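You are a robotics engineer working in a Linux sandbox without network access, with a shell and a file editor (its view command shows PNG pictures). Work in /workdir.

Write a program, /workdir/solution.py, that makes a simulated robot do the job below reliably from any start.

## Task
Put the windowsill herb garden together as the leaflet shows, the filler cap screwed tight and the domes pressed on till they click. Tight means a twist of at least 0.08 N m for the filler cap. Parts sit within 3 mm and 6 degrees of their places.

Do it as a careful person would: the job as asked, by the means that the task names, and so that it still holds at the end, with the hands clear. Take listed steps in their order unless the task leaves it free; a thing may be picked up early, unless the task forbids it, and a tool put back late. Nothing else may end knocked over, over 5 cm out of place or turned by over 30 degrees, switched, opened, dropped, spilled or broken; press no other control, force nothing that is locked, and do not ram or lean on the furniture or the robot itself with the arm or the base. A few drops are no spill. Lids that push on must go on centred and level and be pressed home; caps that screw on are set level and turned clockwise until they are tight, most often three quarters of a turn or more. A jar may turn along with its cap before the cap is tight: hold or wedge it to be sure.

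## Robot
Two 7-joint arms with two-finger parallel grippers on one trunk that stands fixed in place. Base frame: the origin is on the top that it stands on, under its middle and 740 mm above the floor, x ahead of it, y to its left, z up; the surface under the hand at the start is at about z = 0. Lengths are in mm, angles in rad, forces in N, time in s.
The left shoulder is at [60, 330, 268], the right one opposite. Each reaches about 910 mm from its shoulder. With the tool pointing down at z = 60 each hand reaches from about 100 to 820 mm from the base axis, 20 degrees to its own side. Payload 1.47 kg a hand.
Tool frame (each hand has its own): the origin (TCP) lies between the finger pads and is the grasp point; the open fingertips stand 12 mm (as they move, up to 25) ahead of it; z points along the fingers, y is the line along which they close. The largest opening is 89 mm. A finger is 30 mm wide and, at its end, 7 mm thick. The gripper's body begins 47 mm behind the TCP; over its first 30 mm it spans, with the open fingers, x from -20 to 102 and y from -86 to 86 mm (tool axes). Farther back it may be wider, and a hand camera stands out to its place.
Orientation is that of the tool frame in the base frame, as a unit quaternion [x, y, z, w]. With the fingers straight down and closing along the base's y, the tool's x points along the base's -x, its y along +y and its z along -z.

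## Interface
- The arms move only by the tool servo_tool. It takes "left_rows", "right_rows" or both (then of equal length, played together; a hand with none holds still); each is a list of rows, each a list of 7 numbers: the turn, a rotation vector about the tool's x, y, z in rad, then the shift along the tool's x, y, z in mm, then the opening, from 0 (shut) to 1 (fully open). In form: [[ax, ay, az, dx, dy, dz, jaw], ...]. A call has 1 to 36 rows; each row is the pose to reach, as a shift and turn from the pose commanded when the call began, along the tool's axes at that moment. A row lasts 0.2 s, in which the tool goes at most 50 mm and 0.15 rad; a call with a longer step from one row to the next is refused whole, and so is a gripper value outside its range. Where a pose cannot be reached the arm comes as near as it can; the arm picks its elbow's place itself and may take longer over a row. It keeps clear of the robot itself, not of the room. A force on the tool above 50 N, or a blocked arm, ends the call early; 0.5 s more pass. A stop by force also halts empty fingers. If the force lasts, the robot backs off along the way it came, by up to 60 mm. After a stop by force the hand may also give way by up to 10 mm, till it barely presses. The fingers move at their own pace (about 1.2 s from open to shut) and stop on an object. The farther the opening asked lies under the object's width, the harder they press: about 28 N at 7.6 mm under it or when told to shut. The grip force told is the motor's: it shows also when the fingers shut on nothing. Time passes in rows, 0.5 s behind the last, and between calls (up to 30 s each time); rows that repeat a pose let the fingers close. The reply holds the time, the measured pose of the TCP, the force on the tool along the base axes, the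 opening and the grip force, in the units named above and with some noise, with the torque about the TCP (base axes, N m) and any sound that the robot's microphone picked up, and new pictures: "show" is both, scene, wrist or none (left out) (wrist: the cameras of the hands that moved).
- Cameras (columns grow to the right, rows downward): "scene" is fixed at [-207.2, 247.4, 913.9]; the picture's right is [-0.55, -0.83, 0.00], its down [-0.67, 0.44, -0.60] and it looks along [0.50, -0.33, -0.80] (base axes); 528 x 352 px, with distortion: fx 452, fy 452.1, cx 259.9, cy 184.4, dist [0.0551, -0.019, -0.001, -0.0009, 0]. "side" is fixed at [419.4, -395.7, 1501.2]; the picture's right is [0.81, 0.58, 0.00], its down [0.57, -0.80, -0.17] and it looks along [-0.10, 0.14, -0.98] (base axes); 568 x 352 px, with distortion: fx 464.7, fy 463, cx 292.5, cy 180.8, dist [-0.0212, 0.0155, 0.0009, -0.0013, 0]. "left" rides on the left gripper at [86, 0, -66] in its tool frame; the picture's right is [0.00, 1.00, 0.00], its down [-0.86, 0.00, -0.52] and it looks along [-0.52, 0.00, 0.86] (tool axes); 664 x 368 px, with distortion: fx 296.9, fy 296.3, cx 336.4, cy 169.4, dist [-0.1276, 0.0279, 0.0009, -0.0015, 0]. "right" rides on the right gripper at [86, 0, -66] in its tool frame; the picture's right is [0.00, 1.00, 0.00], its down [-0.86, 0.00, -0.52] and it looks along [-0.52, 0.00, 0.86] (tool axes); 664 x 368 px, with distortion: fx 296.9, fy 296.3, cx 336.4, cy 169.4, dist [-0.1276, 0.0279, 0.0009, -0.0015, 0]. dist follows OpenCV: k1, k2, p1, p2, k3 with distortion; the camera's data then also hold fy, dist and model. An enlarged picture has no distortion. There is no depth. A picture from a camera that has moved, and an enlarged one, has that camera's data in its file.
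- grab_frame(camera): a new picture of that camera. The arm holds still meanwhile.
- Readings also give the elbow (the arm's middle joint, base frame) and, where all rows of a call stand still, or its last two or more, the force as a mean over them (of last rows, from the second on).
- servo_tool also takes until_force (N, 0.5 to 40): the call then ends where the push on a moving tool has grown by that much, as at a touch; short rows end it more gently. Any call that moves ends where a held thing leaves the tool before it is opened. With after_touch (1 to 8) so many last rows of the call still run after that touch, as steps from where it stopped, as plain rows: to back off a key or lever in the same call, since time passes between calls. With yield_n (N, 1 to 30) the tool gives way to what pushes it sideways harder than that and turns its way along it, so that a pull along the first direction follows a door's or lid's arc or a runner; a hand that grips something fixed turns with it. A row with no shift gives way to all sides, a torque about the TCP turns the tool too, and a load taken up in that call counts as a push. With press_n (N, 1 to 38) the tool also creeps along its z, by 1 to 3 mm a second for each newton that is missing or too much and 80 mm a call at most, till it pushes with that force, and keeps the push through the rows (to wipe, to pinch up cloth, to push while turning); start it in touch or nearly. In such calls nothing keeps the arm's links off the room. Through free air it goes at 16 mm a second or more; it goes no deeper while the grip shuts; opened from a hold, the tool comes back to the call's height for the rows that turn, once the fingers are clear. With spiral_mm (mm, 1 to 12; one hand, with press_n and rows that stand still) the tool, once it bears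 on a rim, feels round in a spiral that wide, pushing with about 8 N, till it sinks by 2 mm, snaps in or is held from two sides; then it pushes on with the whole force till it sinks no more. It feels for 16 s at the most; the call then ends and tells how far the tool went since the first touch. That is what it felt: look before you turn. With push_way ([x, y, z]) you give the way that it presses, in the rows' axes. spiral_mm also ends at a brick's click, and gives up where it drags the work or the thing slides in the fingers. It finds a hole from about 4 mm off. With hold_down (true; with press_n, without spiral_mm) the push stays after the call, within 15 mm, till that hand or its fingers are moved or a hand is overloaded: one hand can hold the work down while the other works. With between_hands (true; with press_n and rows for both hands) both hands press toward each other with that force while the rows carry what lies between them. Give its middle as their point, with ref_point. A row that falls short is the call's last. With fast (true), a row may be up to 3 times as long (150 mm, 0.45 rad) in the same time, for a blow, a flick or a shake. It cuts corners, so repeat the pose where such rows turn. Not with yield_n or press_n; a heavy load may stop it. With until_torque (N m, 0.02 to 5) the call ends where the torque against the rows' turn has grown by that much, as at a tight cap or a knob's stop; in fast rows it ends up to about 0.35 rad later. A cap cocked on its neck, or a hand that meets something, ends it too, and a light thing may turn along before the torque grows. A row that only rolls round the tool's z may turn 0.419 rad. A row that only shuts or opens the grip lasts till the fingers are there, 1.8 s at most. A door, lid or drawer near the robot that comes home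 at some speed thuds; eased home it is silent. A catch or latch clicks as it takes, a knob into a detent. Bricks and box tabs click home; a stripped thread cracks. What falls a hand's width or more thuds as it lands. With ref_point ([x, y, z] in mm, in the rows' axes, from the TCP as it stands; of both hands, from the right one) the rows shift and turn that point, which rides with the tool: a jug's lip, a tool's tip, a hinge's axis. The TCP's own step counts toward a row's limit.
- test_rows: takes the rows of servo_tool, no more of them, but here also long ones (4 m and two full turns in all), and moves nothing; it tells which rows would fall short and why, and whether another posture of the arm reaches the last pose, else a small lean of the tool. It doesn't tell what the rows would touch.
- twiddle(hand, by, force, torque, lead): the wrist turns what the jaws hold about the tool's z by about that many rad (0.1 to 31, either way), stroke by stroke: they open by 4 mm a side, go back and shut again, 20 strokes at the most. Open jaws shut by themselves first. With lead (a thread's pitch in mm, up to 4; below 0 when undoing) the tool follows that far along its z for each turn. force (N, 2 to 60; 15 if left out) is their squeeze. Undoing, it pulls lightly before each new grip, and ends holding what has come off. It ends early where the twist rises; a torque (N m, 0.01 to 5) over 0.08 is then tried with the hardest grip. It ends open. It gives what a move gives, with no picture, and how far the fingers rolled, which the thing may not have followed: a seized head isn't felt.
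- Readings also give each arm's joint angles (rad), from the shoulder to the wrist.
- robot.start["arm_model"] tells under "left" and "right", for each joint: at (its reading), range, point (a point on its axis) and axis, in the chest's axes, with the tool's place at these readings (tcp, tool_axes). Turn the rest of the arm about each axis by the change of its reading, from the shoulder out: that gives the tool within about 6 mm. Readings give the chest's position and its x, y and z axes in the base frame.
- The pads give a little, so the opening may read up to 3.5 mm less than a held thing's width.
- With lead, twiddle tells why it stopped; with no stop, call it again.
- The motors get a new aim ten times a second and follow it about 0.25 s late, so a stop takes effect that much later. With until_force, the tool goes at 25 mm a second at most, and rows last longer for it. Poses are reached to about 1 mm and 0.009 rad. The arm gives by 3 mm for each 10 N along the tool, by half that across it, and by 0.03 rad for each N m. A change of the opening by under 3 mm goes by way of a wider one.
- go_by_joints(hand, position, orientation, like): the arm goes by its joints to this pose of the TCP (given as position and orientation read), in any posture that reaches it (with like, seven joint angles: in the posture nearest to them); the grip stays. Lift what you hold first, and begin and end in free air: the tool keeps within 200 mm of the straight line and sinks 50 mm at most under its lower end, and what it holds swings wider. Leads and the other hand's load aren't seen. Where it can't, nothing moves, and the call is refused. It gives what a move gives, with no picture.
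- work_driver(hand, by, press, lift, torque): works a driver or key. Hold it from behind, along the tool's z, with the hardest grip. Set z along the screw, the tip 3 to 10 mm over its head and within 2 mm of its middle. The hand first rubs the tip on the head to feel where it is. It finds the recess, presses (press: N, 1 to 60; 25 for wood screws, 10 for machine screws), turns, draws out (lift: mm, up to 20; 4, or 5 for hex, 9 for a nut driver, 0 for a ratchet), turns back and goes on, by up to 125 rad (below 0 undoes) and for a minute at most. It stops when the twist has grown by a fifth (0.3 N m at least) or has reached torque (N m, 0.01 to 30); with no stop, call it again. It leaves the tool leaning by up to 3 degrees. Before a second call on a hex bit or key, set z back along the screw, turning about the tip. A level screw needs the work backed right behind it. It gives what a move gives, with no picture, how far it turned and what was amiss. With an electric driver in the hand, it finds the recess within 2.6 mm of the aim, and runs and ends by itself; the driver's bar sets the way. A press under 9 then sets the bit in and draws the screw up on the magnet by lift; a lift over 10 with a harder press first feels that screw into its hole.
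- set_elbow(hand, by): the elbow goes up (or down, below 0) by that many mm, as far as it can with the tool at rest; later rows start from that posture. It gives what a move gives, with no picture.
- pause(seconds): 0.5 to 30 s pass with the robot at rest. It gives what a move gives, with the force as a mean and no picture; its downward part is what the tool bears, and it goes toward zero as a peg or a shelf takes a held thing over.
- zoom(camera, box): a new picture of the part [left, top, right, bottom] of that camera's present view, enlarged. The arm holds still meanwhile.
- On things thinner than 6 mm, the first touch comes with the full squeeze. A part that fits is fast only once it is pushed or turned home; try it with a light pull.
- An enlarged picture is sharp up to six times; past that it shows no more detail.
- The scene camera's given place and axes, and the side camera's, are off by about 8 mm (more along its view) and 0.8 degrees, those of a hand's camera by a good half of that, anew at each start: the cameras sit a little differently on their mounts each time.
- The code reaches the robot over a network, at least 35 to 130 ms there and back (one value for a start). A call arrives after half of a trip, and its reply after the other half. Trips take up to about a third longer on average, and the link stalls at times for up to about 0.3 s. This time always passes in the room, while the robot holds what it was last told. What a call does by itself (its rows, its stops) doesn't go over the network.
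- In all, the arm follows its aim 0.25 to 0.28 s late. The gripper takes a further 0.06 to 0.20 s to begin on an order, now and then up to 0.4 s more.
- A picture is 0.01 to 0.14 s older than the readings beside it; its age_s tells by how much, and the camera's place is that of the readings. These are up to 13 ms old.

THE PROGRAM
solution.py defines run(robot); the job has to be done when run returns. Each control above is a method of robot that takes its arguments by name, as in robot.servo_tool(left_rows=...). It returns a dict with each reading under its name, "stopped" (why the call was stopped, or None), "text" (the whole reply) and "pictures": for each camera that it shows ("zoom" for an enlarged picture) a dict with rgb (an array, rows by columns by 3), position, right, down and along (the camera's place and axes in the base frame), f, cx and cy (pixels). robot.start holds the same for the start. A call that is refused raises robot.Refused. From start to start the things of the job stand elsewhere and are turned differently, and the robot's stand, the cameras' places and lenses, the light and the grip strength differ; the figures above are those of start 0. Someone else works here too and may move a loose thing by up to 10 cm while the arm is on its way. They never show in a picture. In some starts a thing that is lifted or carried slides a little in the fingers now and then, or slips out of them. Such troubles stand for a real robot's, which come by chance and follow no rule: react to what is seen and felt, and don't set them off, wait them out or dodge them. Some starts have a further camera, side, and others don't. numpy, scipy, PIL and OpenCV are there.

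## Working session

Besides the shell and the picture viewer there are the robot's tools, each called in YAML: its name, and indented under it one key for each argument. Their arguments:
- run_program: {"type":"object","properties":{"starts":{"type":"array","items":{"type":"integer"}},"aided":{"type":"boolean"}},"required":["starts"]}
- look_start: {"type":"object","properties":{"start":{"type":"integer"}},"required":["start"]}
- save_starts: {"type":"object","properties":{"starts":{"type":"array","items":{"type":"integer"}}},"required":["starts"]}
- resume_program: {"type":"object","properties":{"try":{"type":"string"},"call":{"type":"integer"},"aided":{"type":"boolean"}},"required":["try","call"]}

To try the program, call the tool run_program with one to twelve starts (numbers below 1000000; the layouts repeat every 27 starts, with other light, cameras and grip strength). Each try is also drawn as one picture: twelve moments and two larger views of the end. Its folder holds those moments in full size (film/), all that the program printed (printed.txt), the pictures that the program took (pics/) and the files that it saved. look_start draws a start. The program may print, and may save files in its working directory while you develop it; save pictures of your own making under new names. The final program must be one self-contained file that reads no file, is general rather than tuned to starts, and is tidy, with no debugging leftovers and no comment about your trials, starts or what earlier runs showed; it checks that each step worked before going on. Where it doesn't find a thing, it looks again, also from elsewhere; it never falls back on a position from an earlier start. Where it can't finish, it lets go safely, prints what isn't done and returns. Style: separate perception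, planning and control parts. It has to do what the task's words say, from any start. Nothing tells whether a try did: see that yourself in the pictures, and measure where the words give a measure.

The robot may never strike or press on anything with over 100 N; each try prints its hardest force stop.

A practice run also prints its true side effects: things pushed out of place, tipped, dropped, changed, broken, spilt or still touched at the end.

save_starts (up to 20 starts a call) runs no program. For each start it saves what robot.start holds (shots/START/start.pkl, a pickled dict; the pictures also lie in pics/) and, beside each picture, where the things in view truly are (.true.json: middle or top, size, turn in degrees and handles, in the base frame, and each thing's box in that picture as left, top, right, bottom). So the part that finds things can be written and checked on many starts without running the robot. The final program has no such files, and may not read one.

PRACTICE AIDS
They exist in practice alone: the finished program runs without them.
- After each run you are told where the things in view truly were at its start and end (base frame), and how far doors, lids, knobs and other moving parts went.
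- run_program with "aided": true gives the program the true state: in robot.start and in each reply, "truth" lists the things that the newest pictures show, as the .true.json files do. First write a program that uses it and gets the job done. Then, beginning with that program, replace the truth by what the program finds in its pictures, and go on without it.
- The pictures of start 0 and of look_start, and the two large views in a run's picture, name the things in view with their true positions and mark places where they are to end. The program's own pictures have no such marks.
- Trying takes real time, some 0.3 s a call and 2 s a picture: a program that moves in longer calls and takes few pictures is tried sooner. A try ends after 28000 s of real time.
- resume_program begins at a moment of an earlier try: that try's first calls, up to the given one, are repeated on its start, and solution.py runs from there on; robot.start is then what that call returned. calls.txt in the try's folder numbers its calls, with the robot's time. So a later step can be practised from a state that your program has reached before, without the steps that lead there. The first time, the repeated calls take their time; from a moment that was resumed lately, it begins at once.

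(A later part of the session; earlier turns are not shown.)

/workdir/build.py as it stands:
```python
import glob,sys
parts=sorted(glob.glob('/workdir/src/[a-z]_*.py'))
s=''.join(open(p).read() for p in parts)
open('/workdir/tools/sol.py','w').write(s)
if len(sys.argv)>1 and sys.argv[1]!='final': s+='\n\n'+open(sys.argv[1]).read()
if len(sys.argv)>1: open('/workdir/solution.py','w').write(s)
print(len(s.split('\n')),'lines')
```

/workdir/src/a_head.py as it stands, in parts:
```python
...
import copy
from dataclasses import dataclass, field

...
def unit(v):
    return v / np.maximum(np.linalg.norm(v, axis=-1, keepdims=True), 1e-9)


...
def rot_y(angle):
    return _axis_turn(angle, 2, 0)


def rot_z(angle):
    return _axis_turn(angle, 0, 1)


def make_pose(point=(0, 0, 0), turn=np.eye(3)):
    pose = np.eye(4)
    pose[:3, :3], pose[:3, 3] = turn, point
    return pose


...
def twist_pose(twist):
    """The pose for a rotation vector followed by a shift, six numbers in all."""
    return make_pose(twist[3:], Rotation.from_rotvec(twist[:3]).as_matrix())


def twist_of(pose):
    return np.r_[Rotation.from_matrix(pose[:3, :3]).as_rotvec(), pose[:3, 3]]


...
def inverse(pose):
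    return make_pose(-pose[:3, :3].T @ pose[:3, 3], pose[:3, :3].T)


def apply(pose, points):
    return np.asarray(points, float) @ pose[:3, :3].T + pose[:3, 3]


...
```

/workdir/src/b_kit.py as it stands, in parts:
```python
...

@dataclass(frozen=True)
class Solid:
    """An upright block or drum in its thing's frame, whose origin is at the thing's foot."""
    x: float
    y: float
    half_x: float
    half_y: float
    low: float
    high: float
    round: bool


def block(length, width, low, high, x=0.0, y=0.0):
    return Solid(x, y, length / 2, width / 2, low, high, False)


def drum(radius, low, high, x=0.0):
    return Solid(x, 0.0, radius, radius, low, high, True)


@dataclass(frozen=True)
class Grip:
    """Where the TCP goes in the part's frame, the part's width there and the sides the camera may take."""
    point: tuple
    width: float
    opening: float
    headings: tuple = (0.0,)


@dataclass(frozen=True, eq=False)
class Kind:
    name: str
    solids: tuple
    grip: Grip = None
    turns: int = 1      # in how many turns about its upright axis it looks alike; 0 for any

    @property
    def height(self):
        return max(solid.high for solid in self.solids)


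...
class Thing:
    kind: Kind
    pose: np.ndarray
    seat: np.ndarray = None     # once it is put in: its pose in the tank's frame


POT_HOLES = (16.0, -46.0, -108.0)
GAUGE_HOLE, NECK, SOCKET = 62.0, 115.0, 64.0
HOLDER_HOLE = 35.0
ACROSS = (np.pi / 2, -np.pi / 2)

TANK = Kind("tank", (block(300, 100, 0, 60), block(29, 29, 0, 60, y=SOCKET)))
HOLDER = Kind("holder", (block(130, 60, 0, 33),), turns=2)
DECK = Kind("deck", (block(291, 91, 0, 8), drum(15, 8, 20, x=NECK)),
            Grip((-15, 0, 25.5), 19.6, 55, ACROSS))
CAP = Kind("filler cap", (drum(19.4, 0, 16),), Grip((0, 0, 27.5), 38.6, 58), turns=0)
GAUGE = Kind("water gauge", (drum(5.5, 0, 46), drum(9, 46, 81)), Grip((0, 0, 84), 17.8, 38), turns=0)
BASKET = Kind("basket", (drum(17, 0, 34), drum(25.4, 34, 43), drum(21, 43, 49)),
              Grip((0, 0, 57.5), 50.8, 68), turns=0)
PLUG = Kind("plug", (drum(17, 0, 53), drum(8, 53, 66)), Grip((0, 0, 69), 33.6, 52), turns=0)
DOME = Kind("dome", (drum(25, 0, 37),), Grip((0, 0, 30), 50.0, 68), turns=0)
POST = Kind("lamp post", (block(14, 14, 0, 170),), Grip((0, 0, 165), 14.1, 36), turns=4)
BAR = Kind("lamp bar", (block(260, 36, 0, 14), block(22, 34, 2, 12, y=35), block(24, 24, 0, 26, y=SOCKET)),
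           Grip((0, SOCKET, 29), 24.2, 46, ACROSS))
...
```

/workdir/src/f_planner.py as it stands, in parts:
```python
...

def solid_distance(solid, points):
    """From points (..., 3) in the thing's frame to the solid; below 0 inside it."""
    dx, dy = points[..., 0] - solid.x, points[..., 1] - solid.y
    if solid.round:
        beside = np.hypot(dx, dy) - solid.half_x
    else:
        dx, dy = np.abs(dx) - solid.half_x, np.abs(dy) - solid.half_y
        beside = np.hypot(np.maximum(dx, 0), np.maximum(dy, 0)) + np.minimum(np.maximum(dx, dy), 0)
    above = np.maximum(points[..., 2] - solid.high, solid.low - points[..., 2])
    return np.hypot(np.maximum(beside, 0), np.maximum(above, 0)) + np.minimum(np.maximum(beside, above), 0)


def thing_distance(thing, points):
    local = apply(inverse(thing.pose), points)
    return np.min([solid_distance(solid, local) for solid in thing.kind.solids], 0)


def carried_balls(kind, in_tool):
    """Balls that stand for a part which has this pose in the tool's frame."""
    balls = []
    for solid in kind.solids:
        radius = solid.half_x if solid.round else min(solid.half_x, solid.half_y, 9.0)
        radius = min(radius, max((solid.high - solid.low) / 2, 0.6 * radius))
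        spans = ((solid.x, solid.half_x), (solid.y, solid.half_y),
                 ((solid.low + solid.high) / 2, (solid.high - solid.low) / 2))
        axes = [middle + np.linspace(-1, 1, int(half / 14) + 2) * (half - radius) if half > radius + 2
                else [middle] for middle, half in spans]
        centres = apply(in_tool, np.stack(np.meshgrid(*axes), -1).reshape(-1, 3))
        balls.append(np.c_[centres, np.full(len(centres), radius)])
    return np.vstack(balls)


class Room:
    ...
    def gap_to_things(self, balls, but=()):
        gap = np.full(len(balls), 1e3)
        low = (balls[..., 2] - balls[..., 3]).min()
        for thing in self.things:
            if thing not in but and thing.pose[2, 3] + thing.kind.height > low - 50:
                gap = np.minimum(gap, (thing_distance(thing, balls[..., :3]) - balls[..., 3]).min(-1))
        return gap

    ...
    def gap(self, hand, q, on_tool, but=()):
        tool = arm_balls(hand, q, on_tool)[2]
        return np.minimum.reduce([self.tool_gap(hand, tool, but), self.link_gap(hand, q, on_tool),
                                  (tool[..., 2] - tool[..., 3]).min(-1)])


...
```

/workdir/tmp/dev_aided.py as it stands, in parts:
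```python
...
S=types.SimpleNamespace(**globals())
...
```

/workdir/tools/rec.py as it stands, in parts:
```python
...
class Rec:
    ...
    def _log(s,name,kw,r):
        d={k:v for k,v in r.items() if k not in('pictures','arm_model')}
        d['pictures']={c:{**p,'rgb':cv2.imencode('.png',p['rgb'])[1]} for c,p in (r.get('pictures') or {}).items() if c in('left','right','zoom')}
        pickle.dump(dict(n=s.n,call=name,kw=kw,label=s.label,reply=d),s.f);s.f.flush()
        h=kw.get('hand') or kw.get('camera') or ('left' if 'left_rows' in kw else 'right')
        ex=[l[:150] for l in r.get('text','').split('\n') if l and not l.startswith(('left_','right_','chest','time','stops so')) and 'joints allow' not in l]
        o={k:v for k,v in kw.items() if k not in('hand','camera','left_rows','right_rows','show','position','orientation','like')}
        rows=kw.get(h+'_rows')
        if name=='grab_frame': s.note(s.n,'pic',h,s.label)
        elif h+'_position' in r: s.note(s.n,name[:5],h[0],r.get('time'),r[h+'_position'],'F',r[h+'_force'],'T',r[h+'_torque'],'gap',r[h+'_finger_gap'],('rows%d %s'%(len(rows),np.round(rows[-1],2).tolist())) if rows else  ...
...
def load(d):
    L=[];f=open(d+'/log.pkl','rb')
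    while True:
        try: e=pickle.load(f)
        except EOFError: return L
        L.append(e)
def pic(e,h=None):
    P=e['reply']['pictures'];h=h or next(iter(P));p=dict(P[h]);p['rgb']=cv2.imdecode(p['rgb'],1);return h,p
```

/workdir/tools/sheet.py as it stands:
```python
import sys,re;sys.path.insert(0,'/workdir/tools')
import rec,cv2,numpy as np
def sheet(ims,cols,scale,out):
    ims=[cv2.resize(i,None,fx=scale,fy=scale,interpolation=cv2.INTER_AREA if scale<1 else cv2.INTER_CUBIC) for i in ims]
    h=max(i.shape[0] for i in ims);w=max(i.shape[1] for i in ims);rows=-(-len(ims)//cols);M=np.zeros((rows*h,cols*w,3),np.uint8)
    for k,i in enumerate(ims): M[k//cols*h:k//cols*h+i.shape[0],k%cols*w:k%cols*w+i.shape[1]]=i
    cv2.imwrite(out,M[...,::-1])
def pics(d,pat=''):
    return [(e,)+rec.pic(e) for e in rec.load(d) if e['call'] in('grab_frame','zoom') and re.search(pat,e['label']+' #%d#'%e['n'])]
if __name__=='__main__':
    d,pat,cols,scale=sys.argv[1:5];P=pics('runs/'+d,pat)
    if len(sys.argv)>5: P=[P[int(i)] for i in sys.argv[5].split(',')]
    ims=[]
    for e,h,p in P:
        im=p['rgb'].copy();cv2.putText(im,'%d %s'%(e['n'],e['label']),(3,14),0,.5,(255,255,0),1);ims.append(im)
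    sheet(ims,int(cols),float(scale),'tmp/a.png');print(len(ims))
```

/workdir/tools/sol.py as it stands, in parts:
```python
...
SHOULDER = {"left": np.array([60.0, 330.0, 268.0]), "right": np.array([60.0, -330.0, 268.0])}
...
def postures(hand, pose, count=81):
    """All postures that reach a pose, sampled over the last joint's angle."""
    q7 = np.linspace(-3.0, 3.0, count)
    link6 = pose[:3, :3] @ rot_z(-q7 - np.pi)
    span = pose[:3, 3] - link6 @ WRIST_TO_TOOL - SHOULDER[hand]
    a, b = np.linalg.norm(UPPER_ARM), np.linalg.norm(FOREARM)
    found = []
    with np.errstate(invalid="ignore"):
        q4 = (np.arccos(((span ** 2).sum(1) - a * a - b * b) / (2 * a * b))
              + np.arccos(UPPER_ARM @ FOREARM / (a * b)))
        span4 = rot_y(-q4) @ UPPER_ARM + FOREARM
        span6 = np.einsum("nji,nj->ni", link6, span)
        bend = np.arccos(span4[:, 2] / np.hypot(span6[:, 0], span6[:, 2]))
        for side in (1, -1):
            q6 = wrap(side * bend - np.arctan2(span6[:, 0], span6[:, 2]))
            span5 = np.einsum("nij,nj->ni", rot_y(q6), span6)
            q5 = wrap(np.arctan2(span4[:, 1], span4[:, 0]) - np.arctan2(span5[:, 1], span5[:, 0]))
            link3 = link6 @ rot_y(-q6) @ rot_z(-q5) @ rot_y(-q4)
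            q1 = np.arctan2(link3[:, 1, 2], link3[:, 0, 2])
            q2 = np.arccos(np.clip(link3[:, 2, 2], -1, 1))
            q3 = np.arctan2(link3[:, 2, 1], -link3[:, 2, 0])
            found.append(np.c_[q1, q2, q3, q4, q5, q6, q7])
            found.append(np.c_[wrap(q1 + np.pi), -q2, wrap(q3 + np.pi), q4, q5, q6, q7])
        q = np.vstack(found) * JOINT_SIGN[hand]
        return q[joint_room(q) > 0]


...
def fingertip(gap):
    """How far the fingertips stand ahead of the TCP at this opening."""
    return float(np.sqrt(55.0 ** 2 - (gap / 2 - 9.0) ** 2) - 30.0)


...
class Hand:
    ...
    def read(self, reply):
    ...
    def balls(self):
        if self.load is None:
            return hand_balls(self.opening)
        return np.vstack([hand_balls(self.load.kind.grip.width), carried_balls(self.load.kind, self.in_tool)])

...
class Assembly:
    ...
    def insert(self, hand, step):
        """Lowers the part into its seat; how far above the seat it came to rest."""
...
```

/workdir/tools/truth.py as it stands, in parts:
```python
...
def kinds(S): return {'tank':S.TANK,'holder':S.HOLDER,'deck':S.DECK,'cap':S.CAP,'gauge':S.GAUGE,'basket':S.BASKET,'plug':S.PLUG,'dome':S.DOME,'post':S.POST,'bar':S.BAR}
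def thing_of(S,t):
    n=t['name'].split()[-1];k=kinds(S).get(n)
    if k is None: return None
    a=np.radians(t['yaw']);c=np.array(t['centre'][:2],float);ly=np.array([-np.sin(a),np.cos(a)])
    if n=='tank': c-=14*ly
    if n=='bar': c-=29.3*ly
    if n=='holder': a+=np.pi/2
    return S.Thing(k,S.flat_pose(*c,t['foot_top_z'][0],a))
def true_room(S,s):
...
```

View /workdir/tmp/a.png

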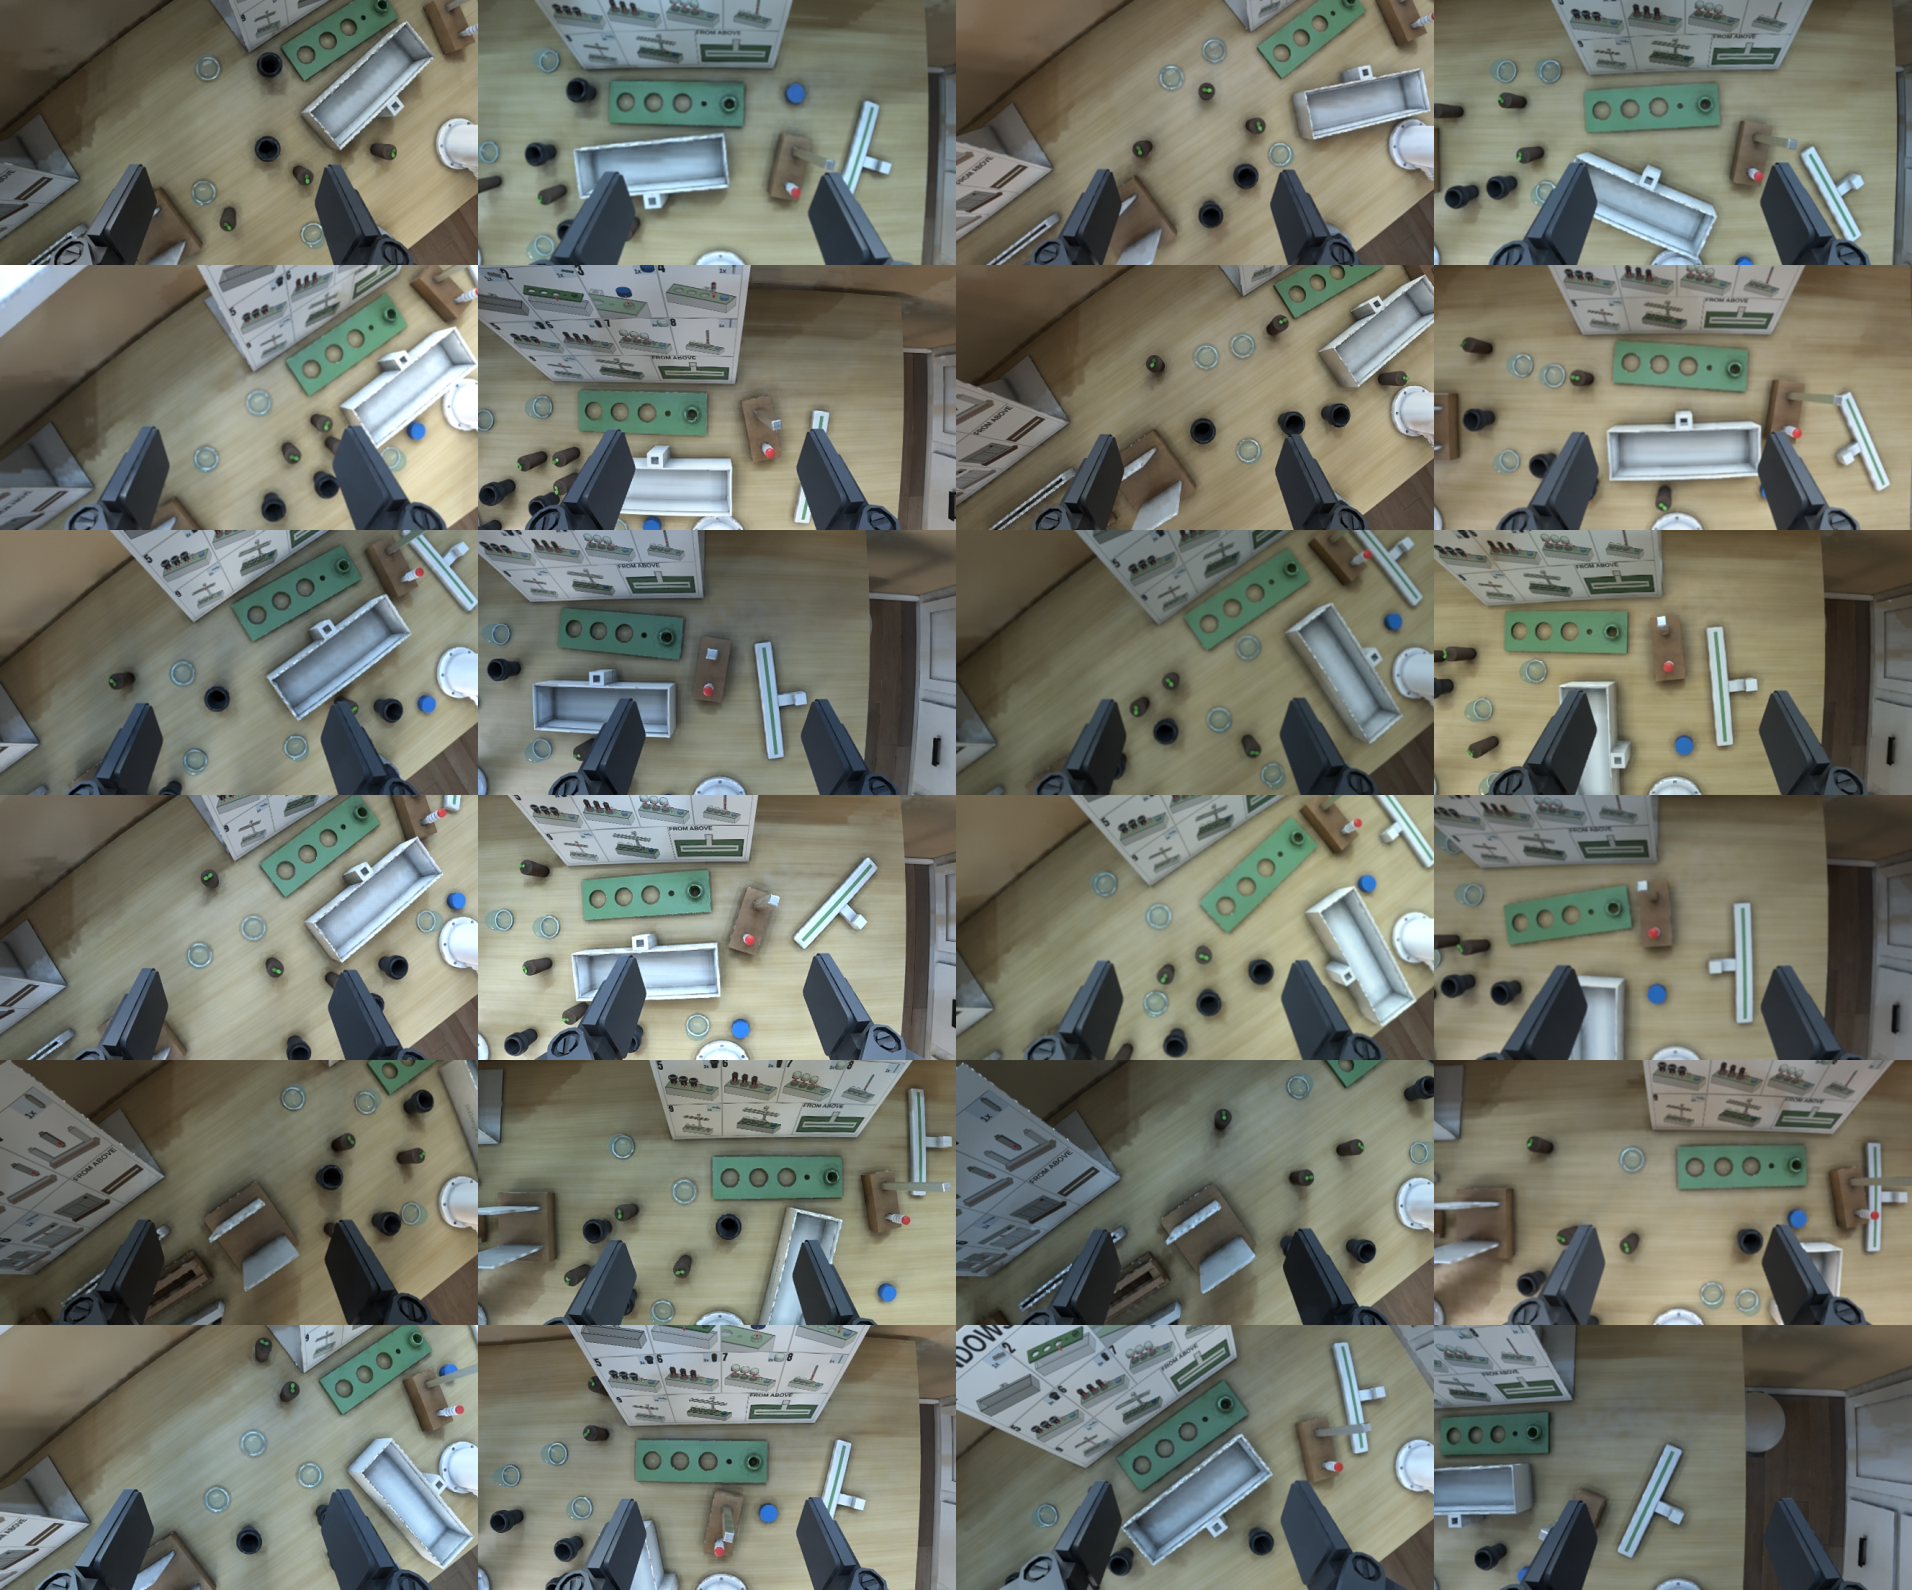

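```bash
cd /workdir && python3 - <<'E'
def sub(f,a,b):
    s=open(f).read();assert s.count(a)==1,(f,a,s.count(a));open(f,'w').write(s.replace(a,b))
s=open('src/b_kit.py').read()
i=s.index('@dataclass(frozen=True)\nclass Solid');j=s.index('@dataclass(frozen=True)\nclass Grip')
s=s[:i]+'''@dataclass(frozen=True)
class Solid:
    """An upright block or drum in its thing's frame, whose origin is at the thing's foot."""
    x: float
    y: float
    half_x: float
    half_y: float
    low: float
    high: float
    round: bool
    taper: float = 0.0      # by how much a drum's radius is less at its lower end

    def radius(self, z):
        return self.half_x - self.taper * np.clip((self.high - z) / max(self.high - self.low, 1e-6), 0, 1)

    def distance(self, points):
        """From points (..., 3) to the solid; below 0 inside it."""
        dx, dy, z = points[..., 0] - self.x, points[..., 1] - self.y, points[..., 2]
        if self.round:
            beside = np.hypot(dx, dy) - self.radius(z)
        else:
            dx, dy = np.abs(dx) - self.half_x, np.abs(dy) - self.half_y
            beside = np.hypot(np.maximum(dx, 0), np.maximum(dy, 0)) + np.minimum(np.maximum(dx, dy), 0)
        above = np.maximum(z - self.high, self.low - z)
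        return np.hypot(np.maximum(beside, 0), np.maximum(above, 0)) + np.minimum(np.maximum(beside, above), 0)

    def crossed(self, starts, ends):
        """Which of the lines from starts (n, 3) to ends (n, 3) go through the solid."""
        starts, ways = starts - [self.x, self.y, 0], ends - starts + 1e-9
        a = ([-self.half_x, -self.half_y, self.low] - starts) / ways
        b = ([self.half_x, self.half_y, self.high] - starts) / ways
        enter, leave = np.maximum(np.minimum(a, b).max(1), 0), np.minimum(np.maximum(a, b).min(1), 1)
        hit = enter < leave
        if self.round and hit.any():
            nearest = -(starts * ways)[:, :2].sum(1) / (ways[:, :2] ** 2).sum(1)
            points = starts + np.array([enter, np.clip(nearest, enter, leave), leave])[..., None] * ways
            hit &= (np.hypot(points[..., 0], points[..., 1]) < self.radius(points[..., 2])).any(0)
        return hit


def block(length, width, low, high, x=0.0, y=0.0):
    return Solid(x, y, length / 2, width / 2, low, high, False)


def drum(radius, low, high, x=0.0, taper=0.0):
    return Solid(x, 0.0, radius, radius, low, high, True, taper)


'''+s[j:]
s=s.replace('''    seat: np.ndarray = None     # once it is put in: its pose in the tank's frame
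''','''    seat: np.ndarray = None     # once it is put in: its pose in the tank's frame

    def distance(self, points):
        local = apply(inverse(self.pose), points)
        return np.min([solid.distance(local) for solid in self.kind.solids], 0)

    def crossed(self, starts, ends):
        to_local = inverse(self.pose)
        starts, ends = apply(to_local, starts), apply(to_local, ends)
        return np.any([solid.crossed(starts, ends) for solid in self.kind.solids], 0)
''')
open('src/b_kit.py','w').write(s)
s=open('src/f_planner.py').read()
i=s.index('def solid_distance');j=s.index('def carried_balls')
s=s[:i]+s[j:];s=s.replace('thing_distance(thing, balls[..., :3])','thing.distance(balls[..., :3])');open('src/f_planner.py','w').write(s)
E
cat > src/c_camera.py <<'E'


# ======================================================================================
# Perception: pictures and the edges that things show in them
# ======================================================================================

CAMERA_TILT = 0.5435
CAMERA_IN_TOOL = make_pose((86.5, 0, -67.1), rot_y(-CAMERA_TILT) @ rot_z(np.pi / 2))

# A tone weighs red, green and blue, each taken relative to the table's. It is high on the material it names.
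GREEN, BLUE, RED = (-2.5, 3.3, -0.8), (-0.8, 0.0, 0.8), (1.5, -1.5, 0.0)
PALE, BRIGHT, DARK, BROWN = (-0.9, 0.0, 1.8), (0.5, 0.5, 0.5), (-0.6, -0.6, 0.0), (2.0, -4.0, 0.0)


@dataclass(eq=False)
class Camera:
    """What is learnt about a hand's camera: how it really sits on its mount, and the table's colour in it."""
    error: np.ndarray = field(default_factory=lambda: np.eye(4))
    table: np.ndarray = None


def gripper(gap):
    """The fingers and their links, a little oversize, as a kind whose frame is the tool's."""
    tip, solids = fingertip(gap), []
    for side in (-1, 1):
        solids += [block(34, thick, tip - back, tip - front, y=side * (gap / 2 + inner + thick / 2))
                   for inner, thick, front, back in ((-1, 11, -2, 20), (-1, 18, 12, 55), (5, 40, 36, 100))]
    return Kind("gripper", tuple(solids))


class Picture:
    def __init__(self, camera, data, gap):
        self.camera, self.rgb = camera, data["rgb"]
        self.given = make_pose(data["position"], Rotation.from_matrix(
            np.c_[data["right"], data["down"], data["along"]]).as_matrix())
        self.focus, self.centre = np.array([data["f"], data["fy"]]), np.array([data["cx"], data["cy"]])
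        self.bend = data["dist"]
        self.tool = self.given @ inverse(CAMERA_IN_TOOL)
        self.gripper = Thing(gripper(gap), self.tool)

    @property
    def pose(self):
        return self.given @ self.camera.error

    @cached_property
    def colours(self):
        return cv2.GaussianBlur((self.rgb / self.camera.table).astype(np.float32), (0, 0), 0.7)

    @cached_property
    def light(self):
        return cv2.GaussianBlur(self.colours[..., 1], (0, 0), 4) + 0.15

    @cached_property
    def slopes(self):
        """How the colours change per pixel to the right and downward."""
        return [cv2.Scharr(self.colours, -1, *way, scale=1 / 32) for way in ((1, 0), (0, 1))]

    def project(self, points):
        """The pixels of points (..., 3) in the base frame; those behind the camera fall far outside."""
        local = apply(inverse(self.pose), points)
        x, y = (local[..., :2] / np.maximum(local[..., 2:], 1e-3)).clip(-9, 9).T
        (k1, k2, p1, p2, k3), r2 = self.bend, x * x + y * y
        scale = 1 + r2 * (k1 + r2 * (k2 + r2 * k3)) + 2 * (p1 * y + p2 * x)
        return np.array([x * scale + p2 * r2, y * scale + p1 * r2]).T * self.focus + self.centre

    def contains(self, pixels, margin=3):
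        return ((pixels > margin) & (pixels < np.array(self.rgb.shape[1::-1]) - 1 - margin)).all(-1)


def sample(image, pixels):
    """An image's values at pixels (n, m, 2)."""
    return cv2.remap(image, pixels.astype(np.float32), None, cv2.INTER_LINEAR, borderMode=cv2.BORDER_REPLICATE)


Curve = namedtuple("Curve", "points first second tones painted")
Curve.__doc__ = """Points on a thing where a tone falls off. At an edge of its body, first and second are the normals
of the faces that meet there; on a painted face, they are its normal and the way out of the paint."""


def _rim(solid, z):
    """Points round a solid at a height, and the level normals there."""
    if solid.round:
        angles = np.linspace(0, 2 * np.pi, int(20 + 1.2 * solid.half_x), endpoint=False)
        normals = rot_z(angles)[:, :, 0]
        return solid.radius(z) * normals + [solid.x, solid.y, z], normals
    half, points, normals = np.array([solid.half_x, solid.half_y, 0]), [], []
    for normal in np.array([[1, 0, 0], [0, 1, 0], [-1, 0, 0], [0, -1, 0]]):
        side = half * np.abs(normal[[1, 0, 2]])
        count = int(side.max() / 4) + 4
        points.append(half * normal + np.outer((np.arange(count) + 1) / (count + 1) * 2 - 1, side))
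        normals.append(np.tile(normal, (count, 1)))
    return np.vstack(points) + [solid.x, solid.y, z], np.vstack(normals).astype(float)


def _curve(points, first, second, tone, painted):
    return Curve(*(np.broadcast_to(v, points.shape) for v in (points, first, second, tone)),
                 np.full(len(points), painted))


def joined(curves):
    return Curve(*(np.concatenate(parts) for parts in zip(*curves)))


def paint(solid, tone, inside=True):
    """The border of a solid's top, where the tone lies inside it, or else outside."""
    points, normals = _rim(solid, solid.high)
    return _curve(points, [0.0, 0, 1], normals if inside else -normals, tone, True)


def outline(solid, tone, ends=(-1, 1)):
    """The edges of a solid that may be its silhouette; ends tells which of its rims count."""
    slant, curves = [0, 0, -solid.taper / (solid.high - solid.low)], []
    for end in ends:
        points, normals = _rim(solid, solid.high if end > 0 else solid.low)
        curves.append(_curve(points, [0.0, 0, end], unit(normals + slant), tone, False))
    for z in np.linspace(solid.low, solid.high, int((solid.high - solid.low) / 5) + 2)[1:-1]:
        if solid.round:
            points, normals = _rim(solid, z)
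            sides = [unit(normals @ rot_z(way * np.pi / len(points)) + slant) for way in (-1, 1)]
        else:
            corners = np.array([[1, 1, 0], [1, -1, 0], [-1, 1, 0], [-1, -1, 0]], float)
            points = corners * [solid.half_x, solid.half_y, 0] + [solid.x, solid.y, z]
            sides = [corners * [1, 0, 0], corners * [0, 1, 0]]
        curves.append(_curve(points, *sides, tone, False))
    return joined(curves)


def body(kind, tone):
    return joined([outline(solid, tone) for solid in kind.solids])


LOOKS = {kind: joined(curves) for kind, curves in {
    TANK: [body(TANK, PALE), paint(block(15, 15, 0, 60, y=SOCKET), DARK)],
    HOLDER: [body(HOLDER, BROWN)],
    DECK: [outline(DECK.solids[0], GREEN), paint(drum(6.2, 0, 8, x=GAUGE_HOLE), GREEN, False)]
    + [paint(drum(21, 0, 8, x=x), GREEN, False) for x in POT_HOLES],
    CAP: [body(CAP, BLUE)],
    GAUGE: [body(GAUGE, PALE)],
    BASKET: [body(BASKET, DARK)],
    PLUG: [outline(PLUG.solids[0], DARK)],
    DOME: [paint(drum(24.7, 0, 2), PALE), paint(drum(21, 0, 2), PALE, False)],
    POST: [paint(POST.solids[0], PALE)],
    BAR: [body(BAR, PALE), paint(block(240, 7.6, 0, 14), GREEN)]}.items()}


class Edges:
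    """The points of a thing's edges that a picture should show, given what may hide them."""

    def __init__(self, picture, thing, others):
        self.picture, self.thing = picture, thing
        look, turn, eye = LOOKS[thing.kind], thing.pose[:3, :3], picture.pose[:3, 3]
        points, first, second = apply(thing.pose, look.points), look.first @ turn.T, look.second @ turn.T
        sight = unit(points - eye)
        facing = (first * sight).sum(1)
        keep = np.flatnonzero(np.where(look.painted, facing < -0.2, facing * (second * sight).sum(1) < 0)
                              & picture.contains(picture.project(points)))
        points, first, second, sight, painted = (v[keep] for v in (points, first, second, sight, look.painted))
        along = unit(np.cross(first, second))
        out = unit(np.cross(along, sight))
        out *= np.sign((out * (second + first * ~painted[:, None])).sum(1))[:, None]
        beside = points + np.where(painted[:, None], 0.8 * first, 0.006 * out * np.linalg.norm(
            points - eye, axis=1, keepdims=True))
        hidden = ~painted & thing.crossed(beside, beside + 300 * sight)
        for other in [picture.gripper, *others] + [thing] * (thing.kind is not DOME and thing not in others):
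            if len(keep) and not (other is thing and thing.kind is DOME):
                hidden |= other.crossed(beside, eye[None])
        self.local, self.tones = look.points[keep][~hidden], look.tones[keep][~hidden]
        self.along, self.out = along[~hidden], out[~hidden]
        self.update()

    def __len__(self):
        return len(self.local)

    def update(self):
        """Projects the points anew: their pixels, how these move with the points, and the outward normals."""
        self.points = apply(self.thing.pose, self.local)
        pixels = self.picture.project(self.points[:, None] + np.vstack([np.zeros(3), 0.1 * np.eye(3)]))
        self.pixels, self.rates = pixels[:, 0], (pixels[:, 1:] - pixels[:, :1]) / 0.1
        normals = unit(np.einsum("ni,nij->nj", self.along, self.rates))[:, ::-1] * [1, -1]
        self.normals = normals * np.sign(np.einsum("ni,nij,nj->n", self.out, self.rates, normals))[:, None]

    def strength(self, pixels):
        """How sharply each point's tone falls off outward at pixels (n, m, 2); about 1 at a clear edge."""
        slope = sum(np.einsum("nmc,nc->nm", sample(image, pixels), self.tones * self.normals[:, [axis]])
                    for axis, image in enumerate(self.picture.slopes))
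        return -3 * slope / sample(self.picture.light, self.pixels[:, None])

    def measure(self, reach):
        """How many pixels outward of each point its edge lies, and whether there is one within reach."""
        steps = np.arange(-reach - 0.5, reach + 0.6, 0.5)
        profile = self.strength(self.pixels[:, None] + steps[:, None] * self.normals[:, None])
        before, here, after = profile[:, :-2], profile[:, 1:-1], profile[:, 2:]
        worth = np.where((here >= before) & (here > after) & (here > 0.15), here, 0)
        best = np.argmax(np.sqrt(worth) * np.exp(-0.5 * (steps[1:-1] / reach) ** 2), axis=1)
        before, here, after, worth = (v[np.arange(len(best)), best] for v in (before, here, after, worth))
        return steps[best + 1] + 0.25 * (after - before) / np.maximum(2 * here - before - after, 1e-6), worth > 0

    def twist_rates(self, frame):
        """How the pixels (n, 6, 2) move when the thing turns about and shifts along a frame's axes."""
        axes = frame[:3, :3].T
        moves = np.concatenate([np.cross(axes, self.points[:, None] - frame[:3, 3]),
                                np.broadcast_to(axes, (len(self), 3, 3))], 1)
        return moves @ self.rates


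class Unknown:
    """Things that move as one, or a camera on its mount, and how far off they may be in each of six ways."""

    def __init__(self, spread, things=(), frame=None, camera=None):
        self.spread, self.things, self.camera = np.maximum(spread, 1e-6), things, camera
        self.frame = things[0].pose if things and frame is None else frame
        self.twist = np.zeros(6)

    def shift(self, twist):
        self.twist += twist
        if self.camera:
            self.camera.error = self.camera.error @ twist_pose(twist)
        else:
            motion = self.frame @ twist_pose(twist) @ inverse(self.frame)
            for thing in self.things:
                thing.pose = motion @ thing.pose
            self.frame = motion @ self.frame

    def rates(self, edges):
        if edges.picture.camera is self.camera:
            return -edges.twist_rates(edges.picture.pose)
        return edges.twist_rates(self.frame) if edges.thing in self.things else None


def edges_of(things, pictures, others):
    found = (Edges(picture, thing, others) for picture in pictures for thing in things)
    return [edges for edges in found if len(edges) > 3]


def search(unknown, pictures, others, twists):
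    """Moves an unknown by that one of the twists (m, 6) which puts most of its edges on edges of the pictures."""
    score = -0.5 * ((twists / unknown.spread) ** 2).sum(1)
    for edges in edges_of(unknown.things, pictures, others):
        pixels = edges.pixels[:, None] + twists @ unknown.rates(edges)
        score = score + (edges.strength(pixels).clip(0, 0.7) * edges.picture.contains(pixels)).sum(0)
    unknown.shift(twists[np.argmax(score)])


def adjust(unknowns, pictures, others, reaches=(4, 3, 2, 1.5)):
    """Fits the unknowns to the pictures' edges by robust least squares."""
    things = [thing for unknown in unknowns for thing in unknown.things]
    spread = np.concatenate([unknown.spread for unknown in unknowns])
    for turn, reach in enumerate(reaches):
        if turn % 2 == 0:
            seen = edges_of(things, pictures, others)
        rates, offsets = [np.zeros((0, len(spread)))], [np.zeros(0)]
        for edges in seen:
            edges.update()
            offset, found = edges.measure(reach)
            rate = [np.zeros((len(edges), 6)) if part is None else np.einsum("nij,nj->ni", part, edges.normals)
                    for part in (unknown.rates(edges) for unknown in unknowns)]
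            rates.append(np.hstack(rate)[found] * spread)
            offsets.append(offset[found])
        rates, offsets = np.vstack(rates), np.concatenate(offsets)
        gone, step = np.concatenate([unknown.twist for unknown in unknowns]) / spread, np.zeros(len(spread))
        for width in np.geomspace(reach, reach / 4, 4):
            weighted = rates.T / (1 + ((offsets - rates @ step) / width) ** 2)
            step = np.linalg.solve(weighted @ rates + np.eye(len(spread)), weighted @ offsets - gone)
        for unknown, twist in zip(unknowns, (step * spread).reshape(-1, 6)):
            unknown.shift(twist)


def support(things, pictures, others):
    """The share of the things' edge points that the pictures bear out, and how many points there are."""
    hits = [np.zeros(0)]
    for edges in edges_of(things, pictures, others):
        offset, found = edges.measure(2)
        hits.append(found & (np.abs(offset) < 1.2))
    hits = np.concatenate(hits)
    return hits.sum() / max(len(hits), 1), len(hits)
E
sed -i 's/^from dataclasses import dataclass, field/from collections import namedtuple\nfrom dataclasses import dataclass, field\nfrom functools import cached_property/' src/a_head.py
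python3 build.py
cat > tools/pv.py <<'E'
"""offline perception helpers"""
import sys,pickle,os,re,glob;sys.path.insert(0,'/workdir/tools')
import rec,cv2,numpy as np,sol as S,truth as TR
from sheet import sheet
np.set_printoptions(precision=2,suppress=True,linewidth=200)
class Run:
    def __init__(s,name):
        s.name=name;s.start=int(name.split('start')[-1]);s.cams={h:S.Camera() for h in S.HANDS};s.P=[];gap={}
        for e in rec.load('/workdir/runs/'+name):
            r=e['reply']
            for h in S.HANDS:
                if h+'_finger_gap' in r: gap[h]=r[h+'_finger_gap']
            if e['call']=='grab_frame':
                h,p=rec.pic(e);P=S.Picture(s.cams[h],p,gap[h]);P.hand=h;P.n=e['n'];P.label=e['label'];P.truth=r.get('truth');P.gap=gap[h];s.P.append(P)
        for h,c in s.cams.items():
            g=np.stack(np.meshgrid(np.arange(150,450,8.),np.arange(-300,300,8.)+S.SHOULDER[h][1],[0.]),-1).reshape(-1,3);v=[]
            for P in s.sel('survey',h):
                px=P.project(g);px=px[P.contains(px)&(px[:,1]<220)].astype(int);v.append(P.rgb[px[:,1],px[:,0]])
            c.table=np.median(np.vstack(v),0)
        f='/workdir/tmp/mount_%s.pkl'%name
        if os.path.exists(f):
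            for h,e in pickle.load(open(f,'rb')).items(): s.cams[h].error=e
    def save(s): pickle.dump({h:c.error for h,c in s.cams.items()},open('/workdir/tmp/mount_%s.pkl'%s.name,'wb'))
    def sel(s,pat,h=None): return [P for P in s.P if re.search(pat,P.label+' #%d#'%P.n) and h in(None,P.hand)]
def true_things(P): return [x for x in(TR.thing_of(S,t) for t in P.truth) if x]
def overlay(P,things,others=None,k=2,box=None,marks=True):
    im=P.rgb;x0,y0=0,0
    if box is not None: x0,y0,x1,y1=[int(v) for v in box];x0=max(x0,0);y0=max(y0,0);im=im[y0:y1,x0:x1]
    im=cv2.resize(im,None,fx=k,fy=k,interpolation=cv2.INTER_CUBIC)
    for e in S.edges_of(things,[P],things if others is None else others) if marks else []:
        o,f=e.measure(2)
        for p,ok in zip(e.pixels,f&(abs(o)<1.2)):
            cv2.circle(im,tuple((((p-[x0,y0]+.5)*k-.5)*16).astype(int).tolist()),16,(255,255,0) if ok else (255,0,255),-1,cv2.LINE_AA,4)
    return im
E
cat > tmp/cal0.py <<'E'
import sys,time;sys.path.insert(0,'tools')
from pv import *
for name in sys.argv[1:]:
    R=Run(name);t0=time.time();room=TR.true_room(S,R.start%27);T=room.things
    for c in R.cams.values(): c.error=np.eye(4)
    pics=R.sel('survey')+R.sel('pick deck');use=[t for t in T if t.kind not in(S.POST,S.GAUGE)]
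    U=[S.Unknown([.01,.01,.01,5,5,8],camera=c) for c in R.cams.values()]+[S.Unknown([0,0,.005*(t.kind.turns>0),.3,.3,0],[t]) for t in use]
    S.adjust(U,pics,T,(10,10,8,6,4,3,2,1.5));R.save()
    print(name,[(S.twist_of(c.error)*[57,57,57,1,1,1]) for c in R.cams.values()],' '.join('%s %.2f'%(t.kind.name[-4:],S.support([t],pics,T)[0]) for t in T),'%.1fs'%(time.time()-t0))
sheet([overlay(P,T,k=1.4) for P in pics[6:8]+pics[-2:]],2,1,'tmp/a.png')
E
python3 tmp/cal0.py 011_start2 011_start3 011_start6 011_start0
```

```text
1324 lines
011_start2 [array([-0.36,  0.18, -0.15,  0.54, -4.6 , -5.82]), array([-0.31,  0.18, -0.09, -1.92,  1.17,  5.46])] tank 0.85 deck 0.93 sket 0.88 plug 0.60 sket 0.87 plug 0.56 sket 1.00 plug 0.59 auge 0.62 post 0.61  bar 0.85  cap 0.79 dome 0.63 dome 0.69 dome 0.80 lder 0.78 3.5s
011_start3 [array([-0.7 , -0.53,  0.21, -3.36,  0.35,  5.21]), array([0.27, 0.46, 0.14, 1.81, 2.13, 2.94])] tank 0.82 deck 0.93 sket 0.93 plug 0.62 sket 0.84 plug 0.64 sket 0.83 plug 0.64 auge 0.62 post 1.00  bar 0.83  cap 0.77 dome 0.65 dome 0.77 dome 0.76 lder 0.74 2.4s
011_start6 [array([ 0.21,  0.2 ,  0.37, -2.93, -2.35, -2.43]), array([-0.27,  0.19, -0.14, -1.73,  2.84,  3.92])] tank 0.88 deck 0.91 sket 0.84 plug 0.49 sket 0.88 plug 0.56 sket 0.90 plug 0.57 auge 0.47 post 0.76  bar 0.77  cap 0.72 dome 0.73 dome 0.71 dome 0.64 lder 0.74 2.9s
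011_start0 [array([ 0.41,  0.39, -0.22,  1.74,  2.89,  2.94]), array([-0.1 , -0.05, -0.28, -0.68, -1.08, 12.51])] tank 0.90 deck 0.89 sket 0.83 plug 0.65 sket 0.79 plug 0.57 sket 1.00 plug 0.47 auge 0.53 post 0.60  bar 0.88  cap 0.78 dome 0.71 dome 0.75 dome 0.76 lder 0.53 2.4s
```

View /workdir/tmp/a.png

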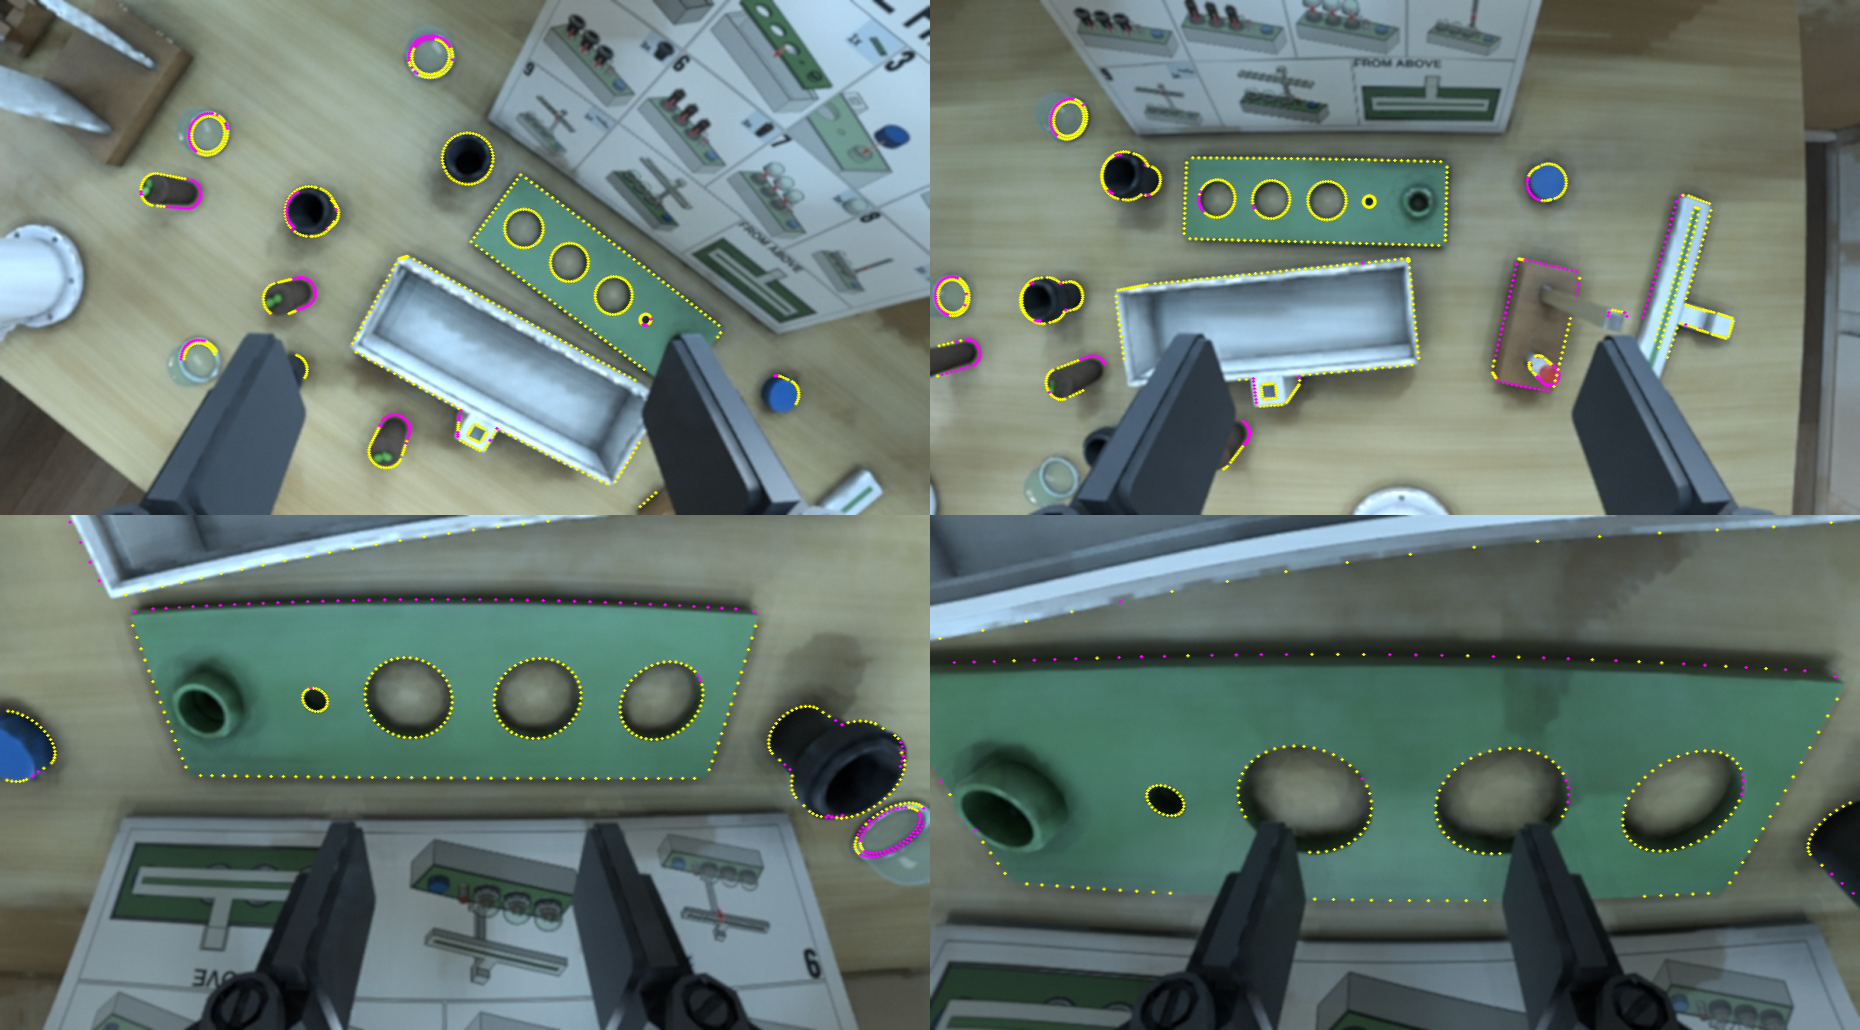

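```bash
cd /workdir && cat > tmp/crops.py <<'E'
import sys,time;sys.path.insert(0,'tools')
from pv import *
# usage: run  marks  kind:picn ...
R=Run(sys.argv[1]);ims=[];K=TR.kinds(S)
for a in sys.argv[3:]:
    k,n,*i=a.split(':');P=R.sel('#%s#'%n)[0];T=true_things(P);c=[t for t in T if t.kind is K[k]]
    c.sort(key=lambda t:np.linalg.norm(t.pose[:3,3]-P.tool[:3,3]));t=c[int(i[0]) if i else 0]
    u=S.Unknown([0,0,.01*(t.kind.turns>0),.5,.5,.3*(t.pose[2,3]>10)],[t]);S.adjust([u],[P],T)
    px=P.project(S.apply(t.pose,S.LOOKS[t.kind].points));lo,hi=px.min(0).clip(0,[664,368]),px.max(0).clip(0,[664,368]);m=(lo+hi)/2;r=max(hi-lo)/2+14
    im=overlay(P,[t],T,k=450/(2*r),box=[*(m-r),*(m+r)],marks=sys.argv[2]=='1')[:450,:450].copy();cv2.putText(im,a+' %.2f'%S.support([t],[P],T)[0],(3,14),0,.5,(255,255,0),1);ims.append(im)
sheet(ims,4,1,'tmp/a.png')
E
python3 tmp/crops.py 011_start0 1 basket:29 basket:144 basket:184 basket:75:1 plug:226 plug:267 plug:75:1 plug:141 dome:318 dome:226 dome:368 dome:378 gauge:117 gauge:129 gauge:58 cap:63 cap:75 post:419 post:432 bar:117
```

```text
(no output)
```

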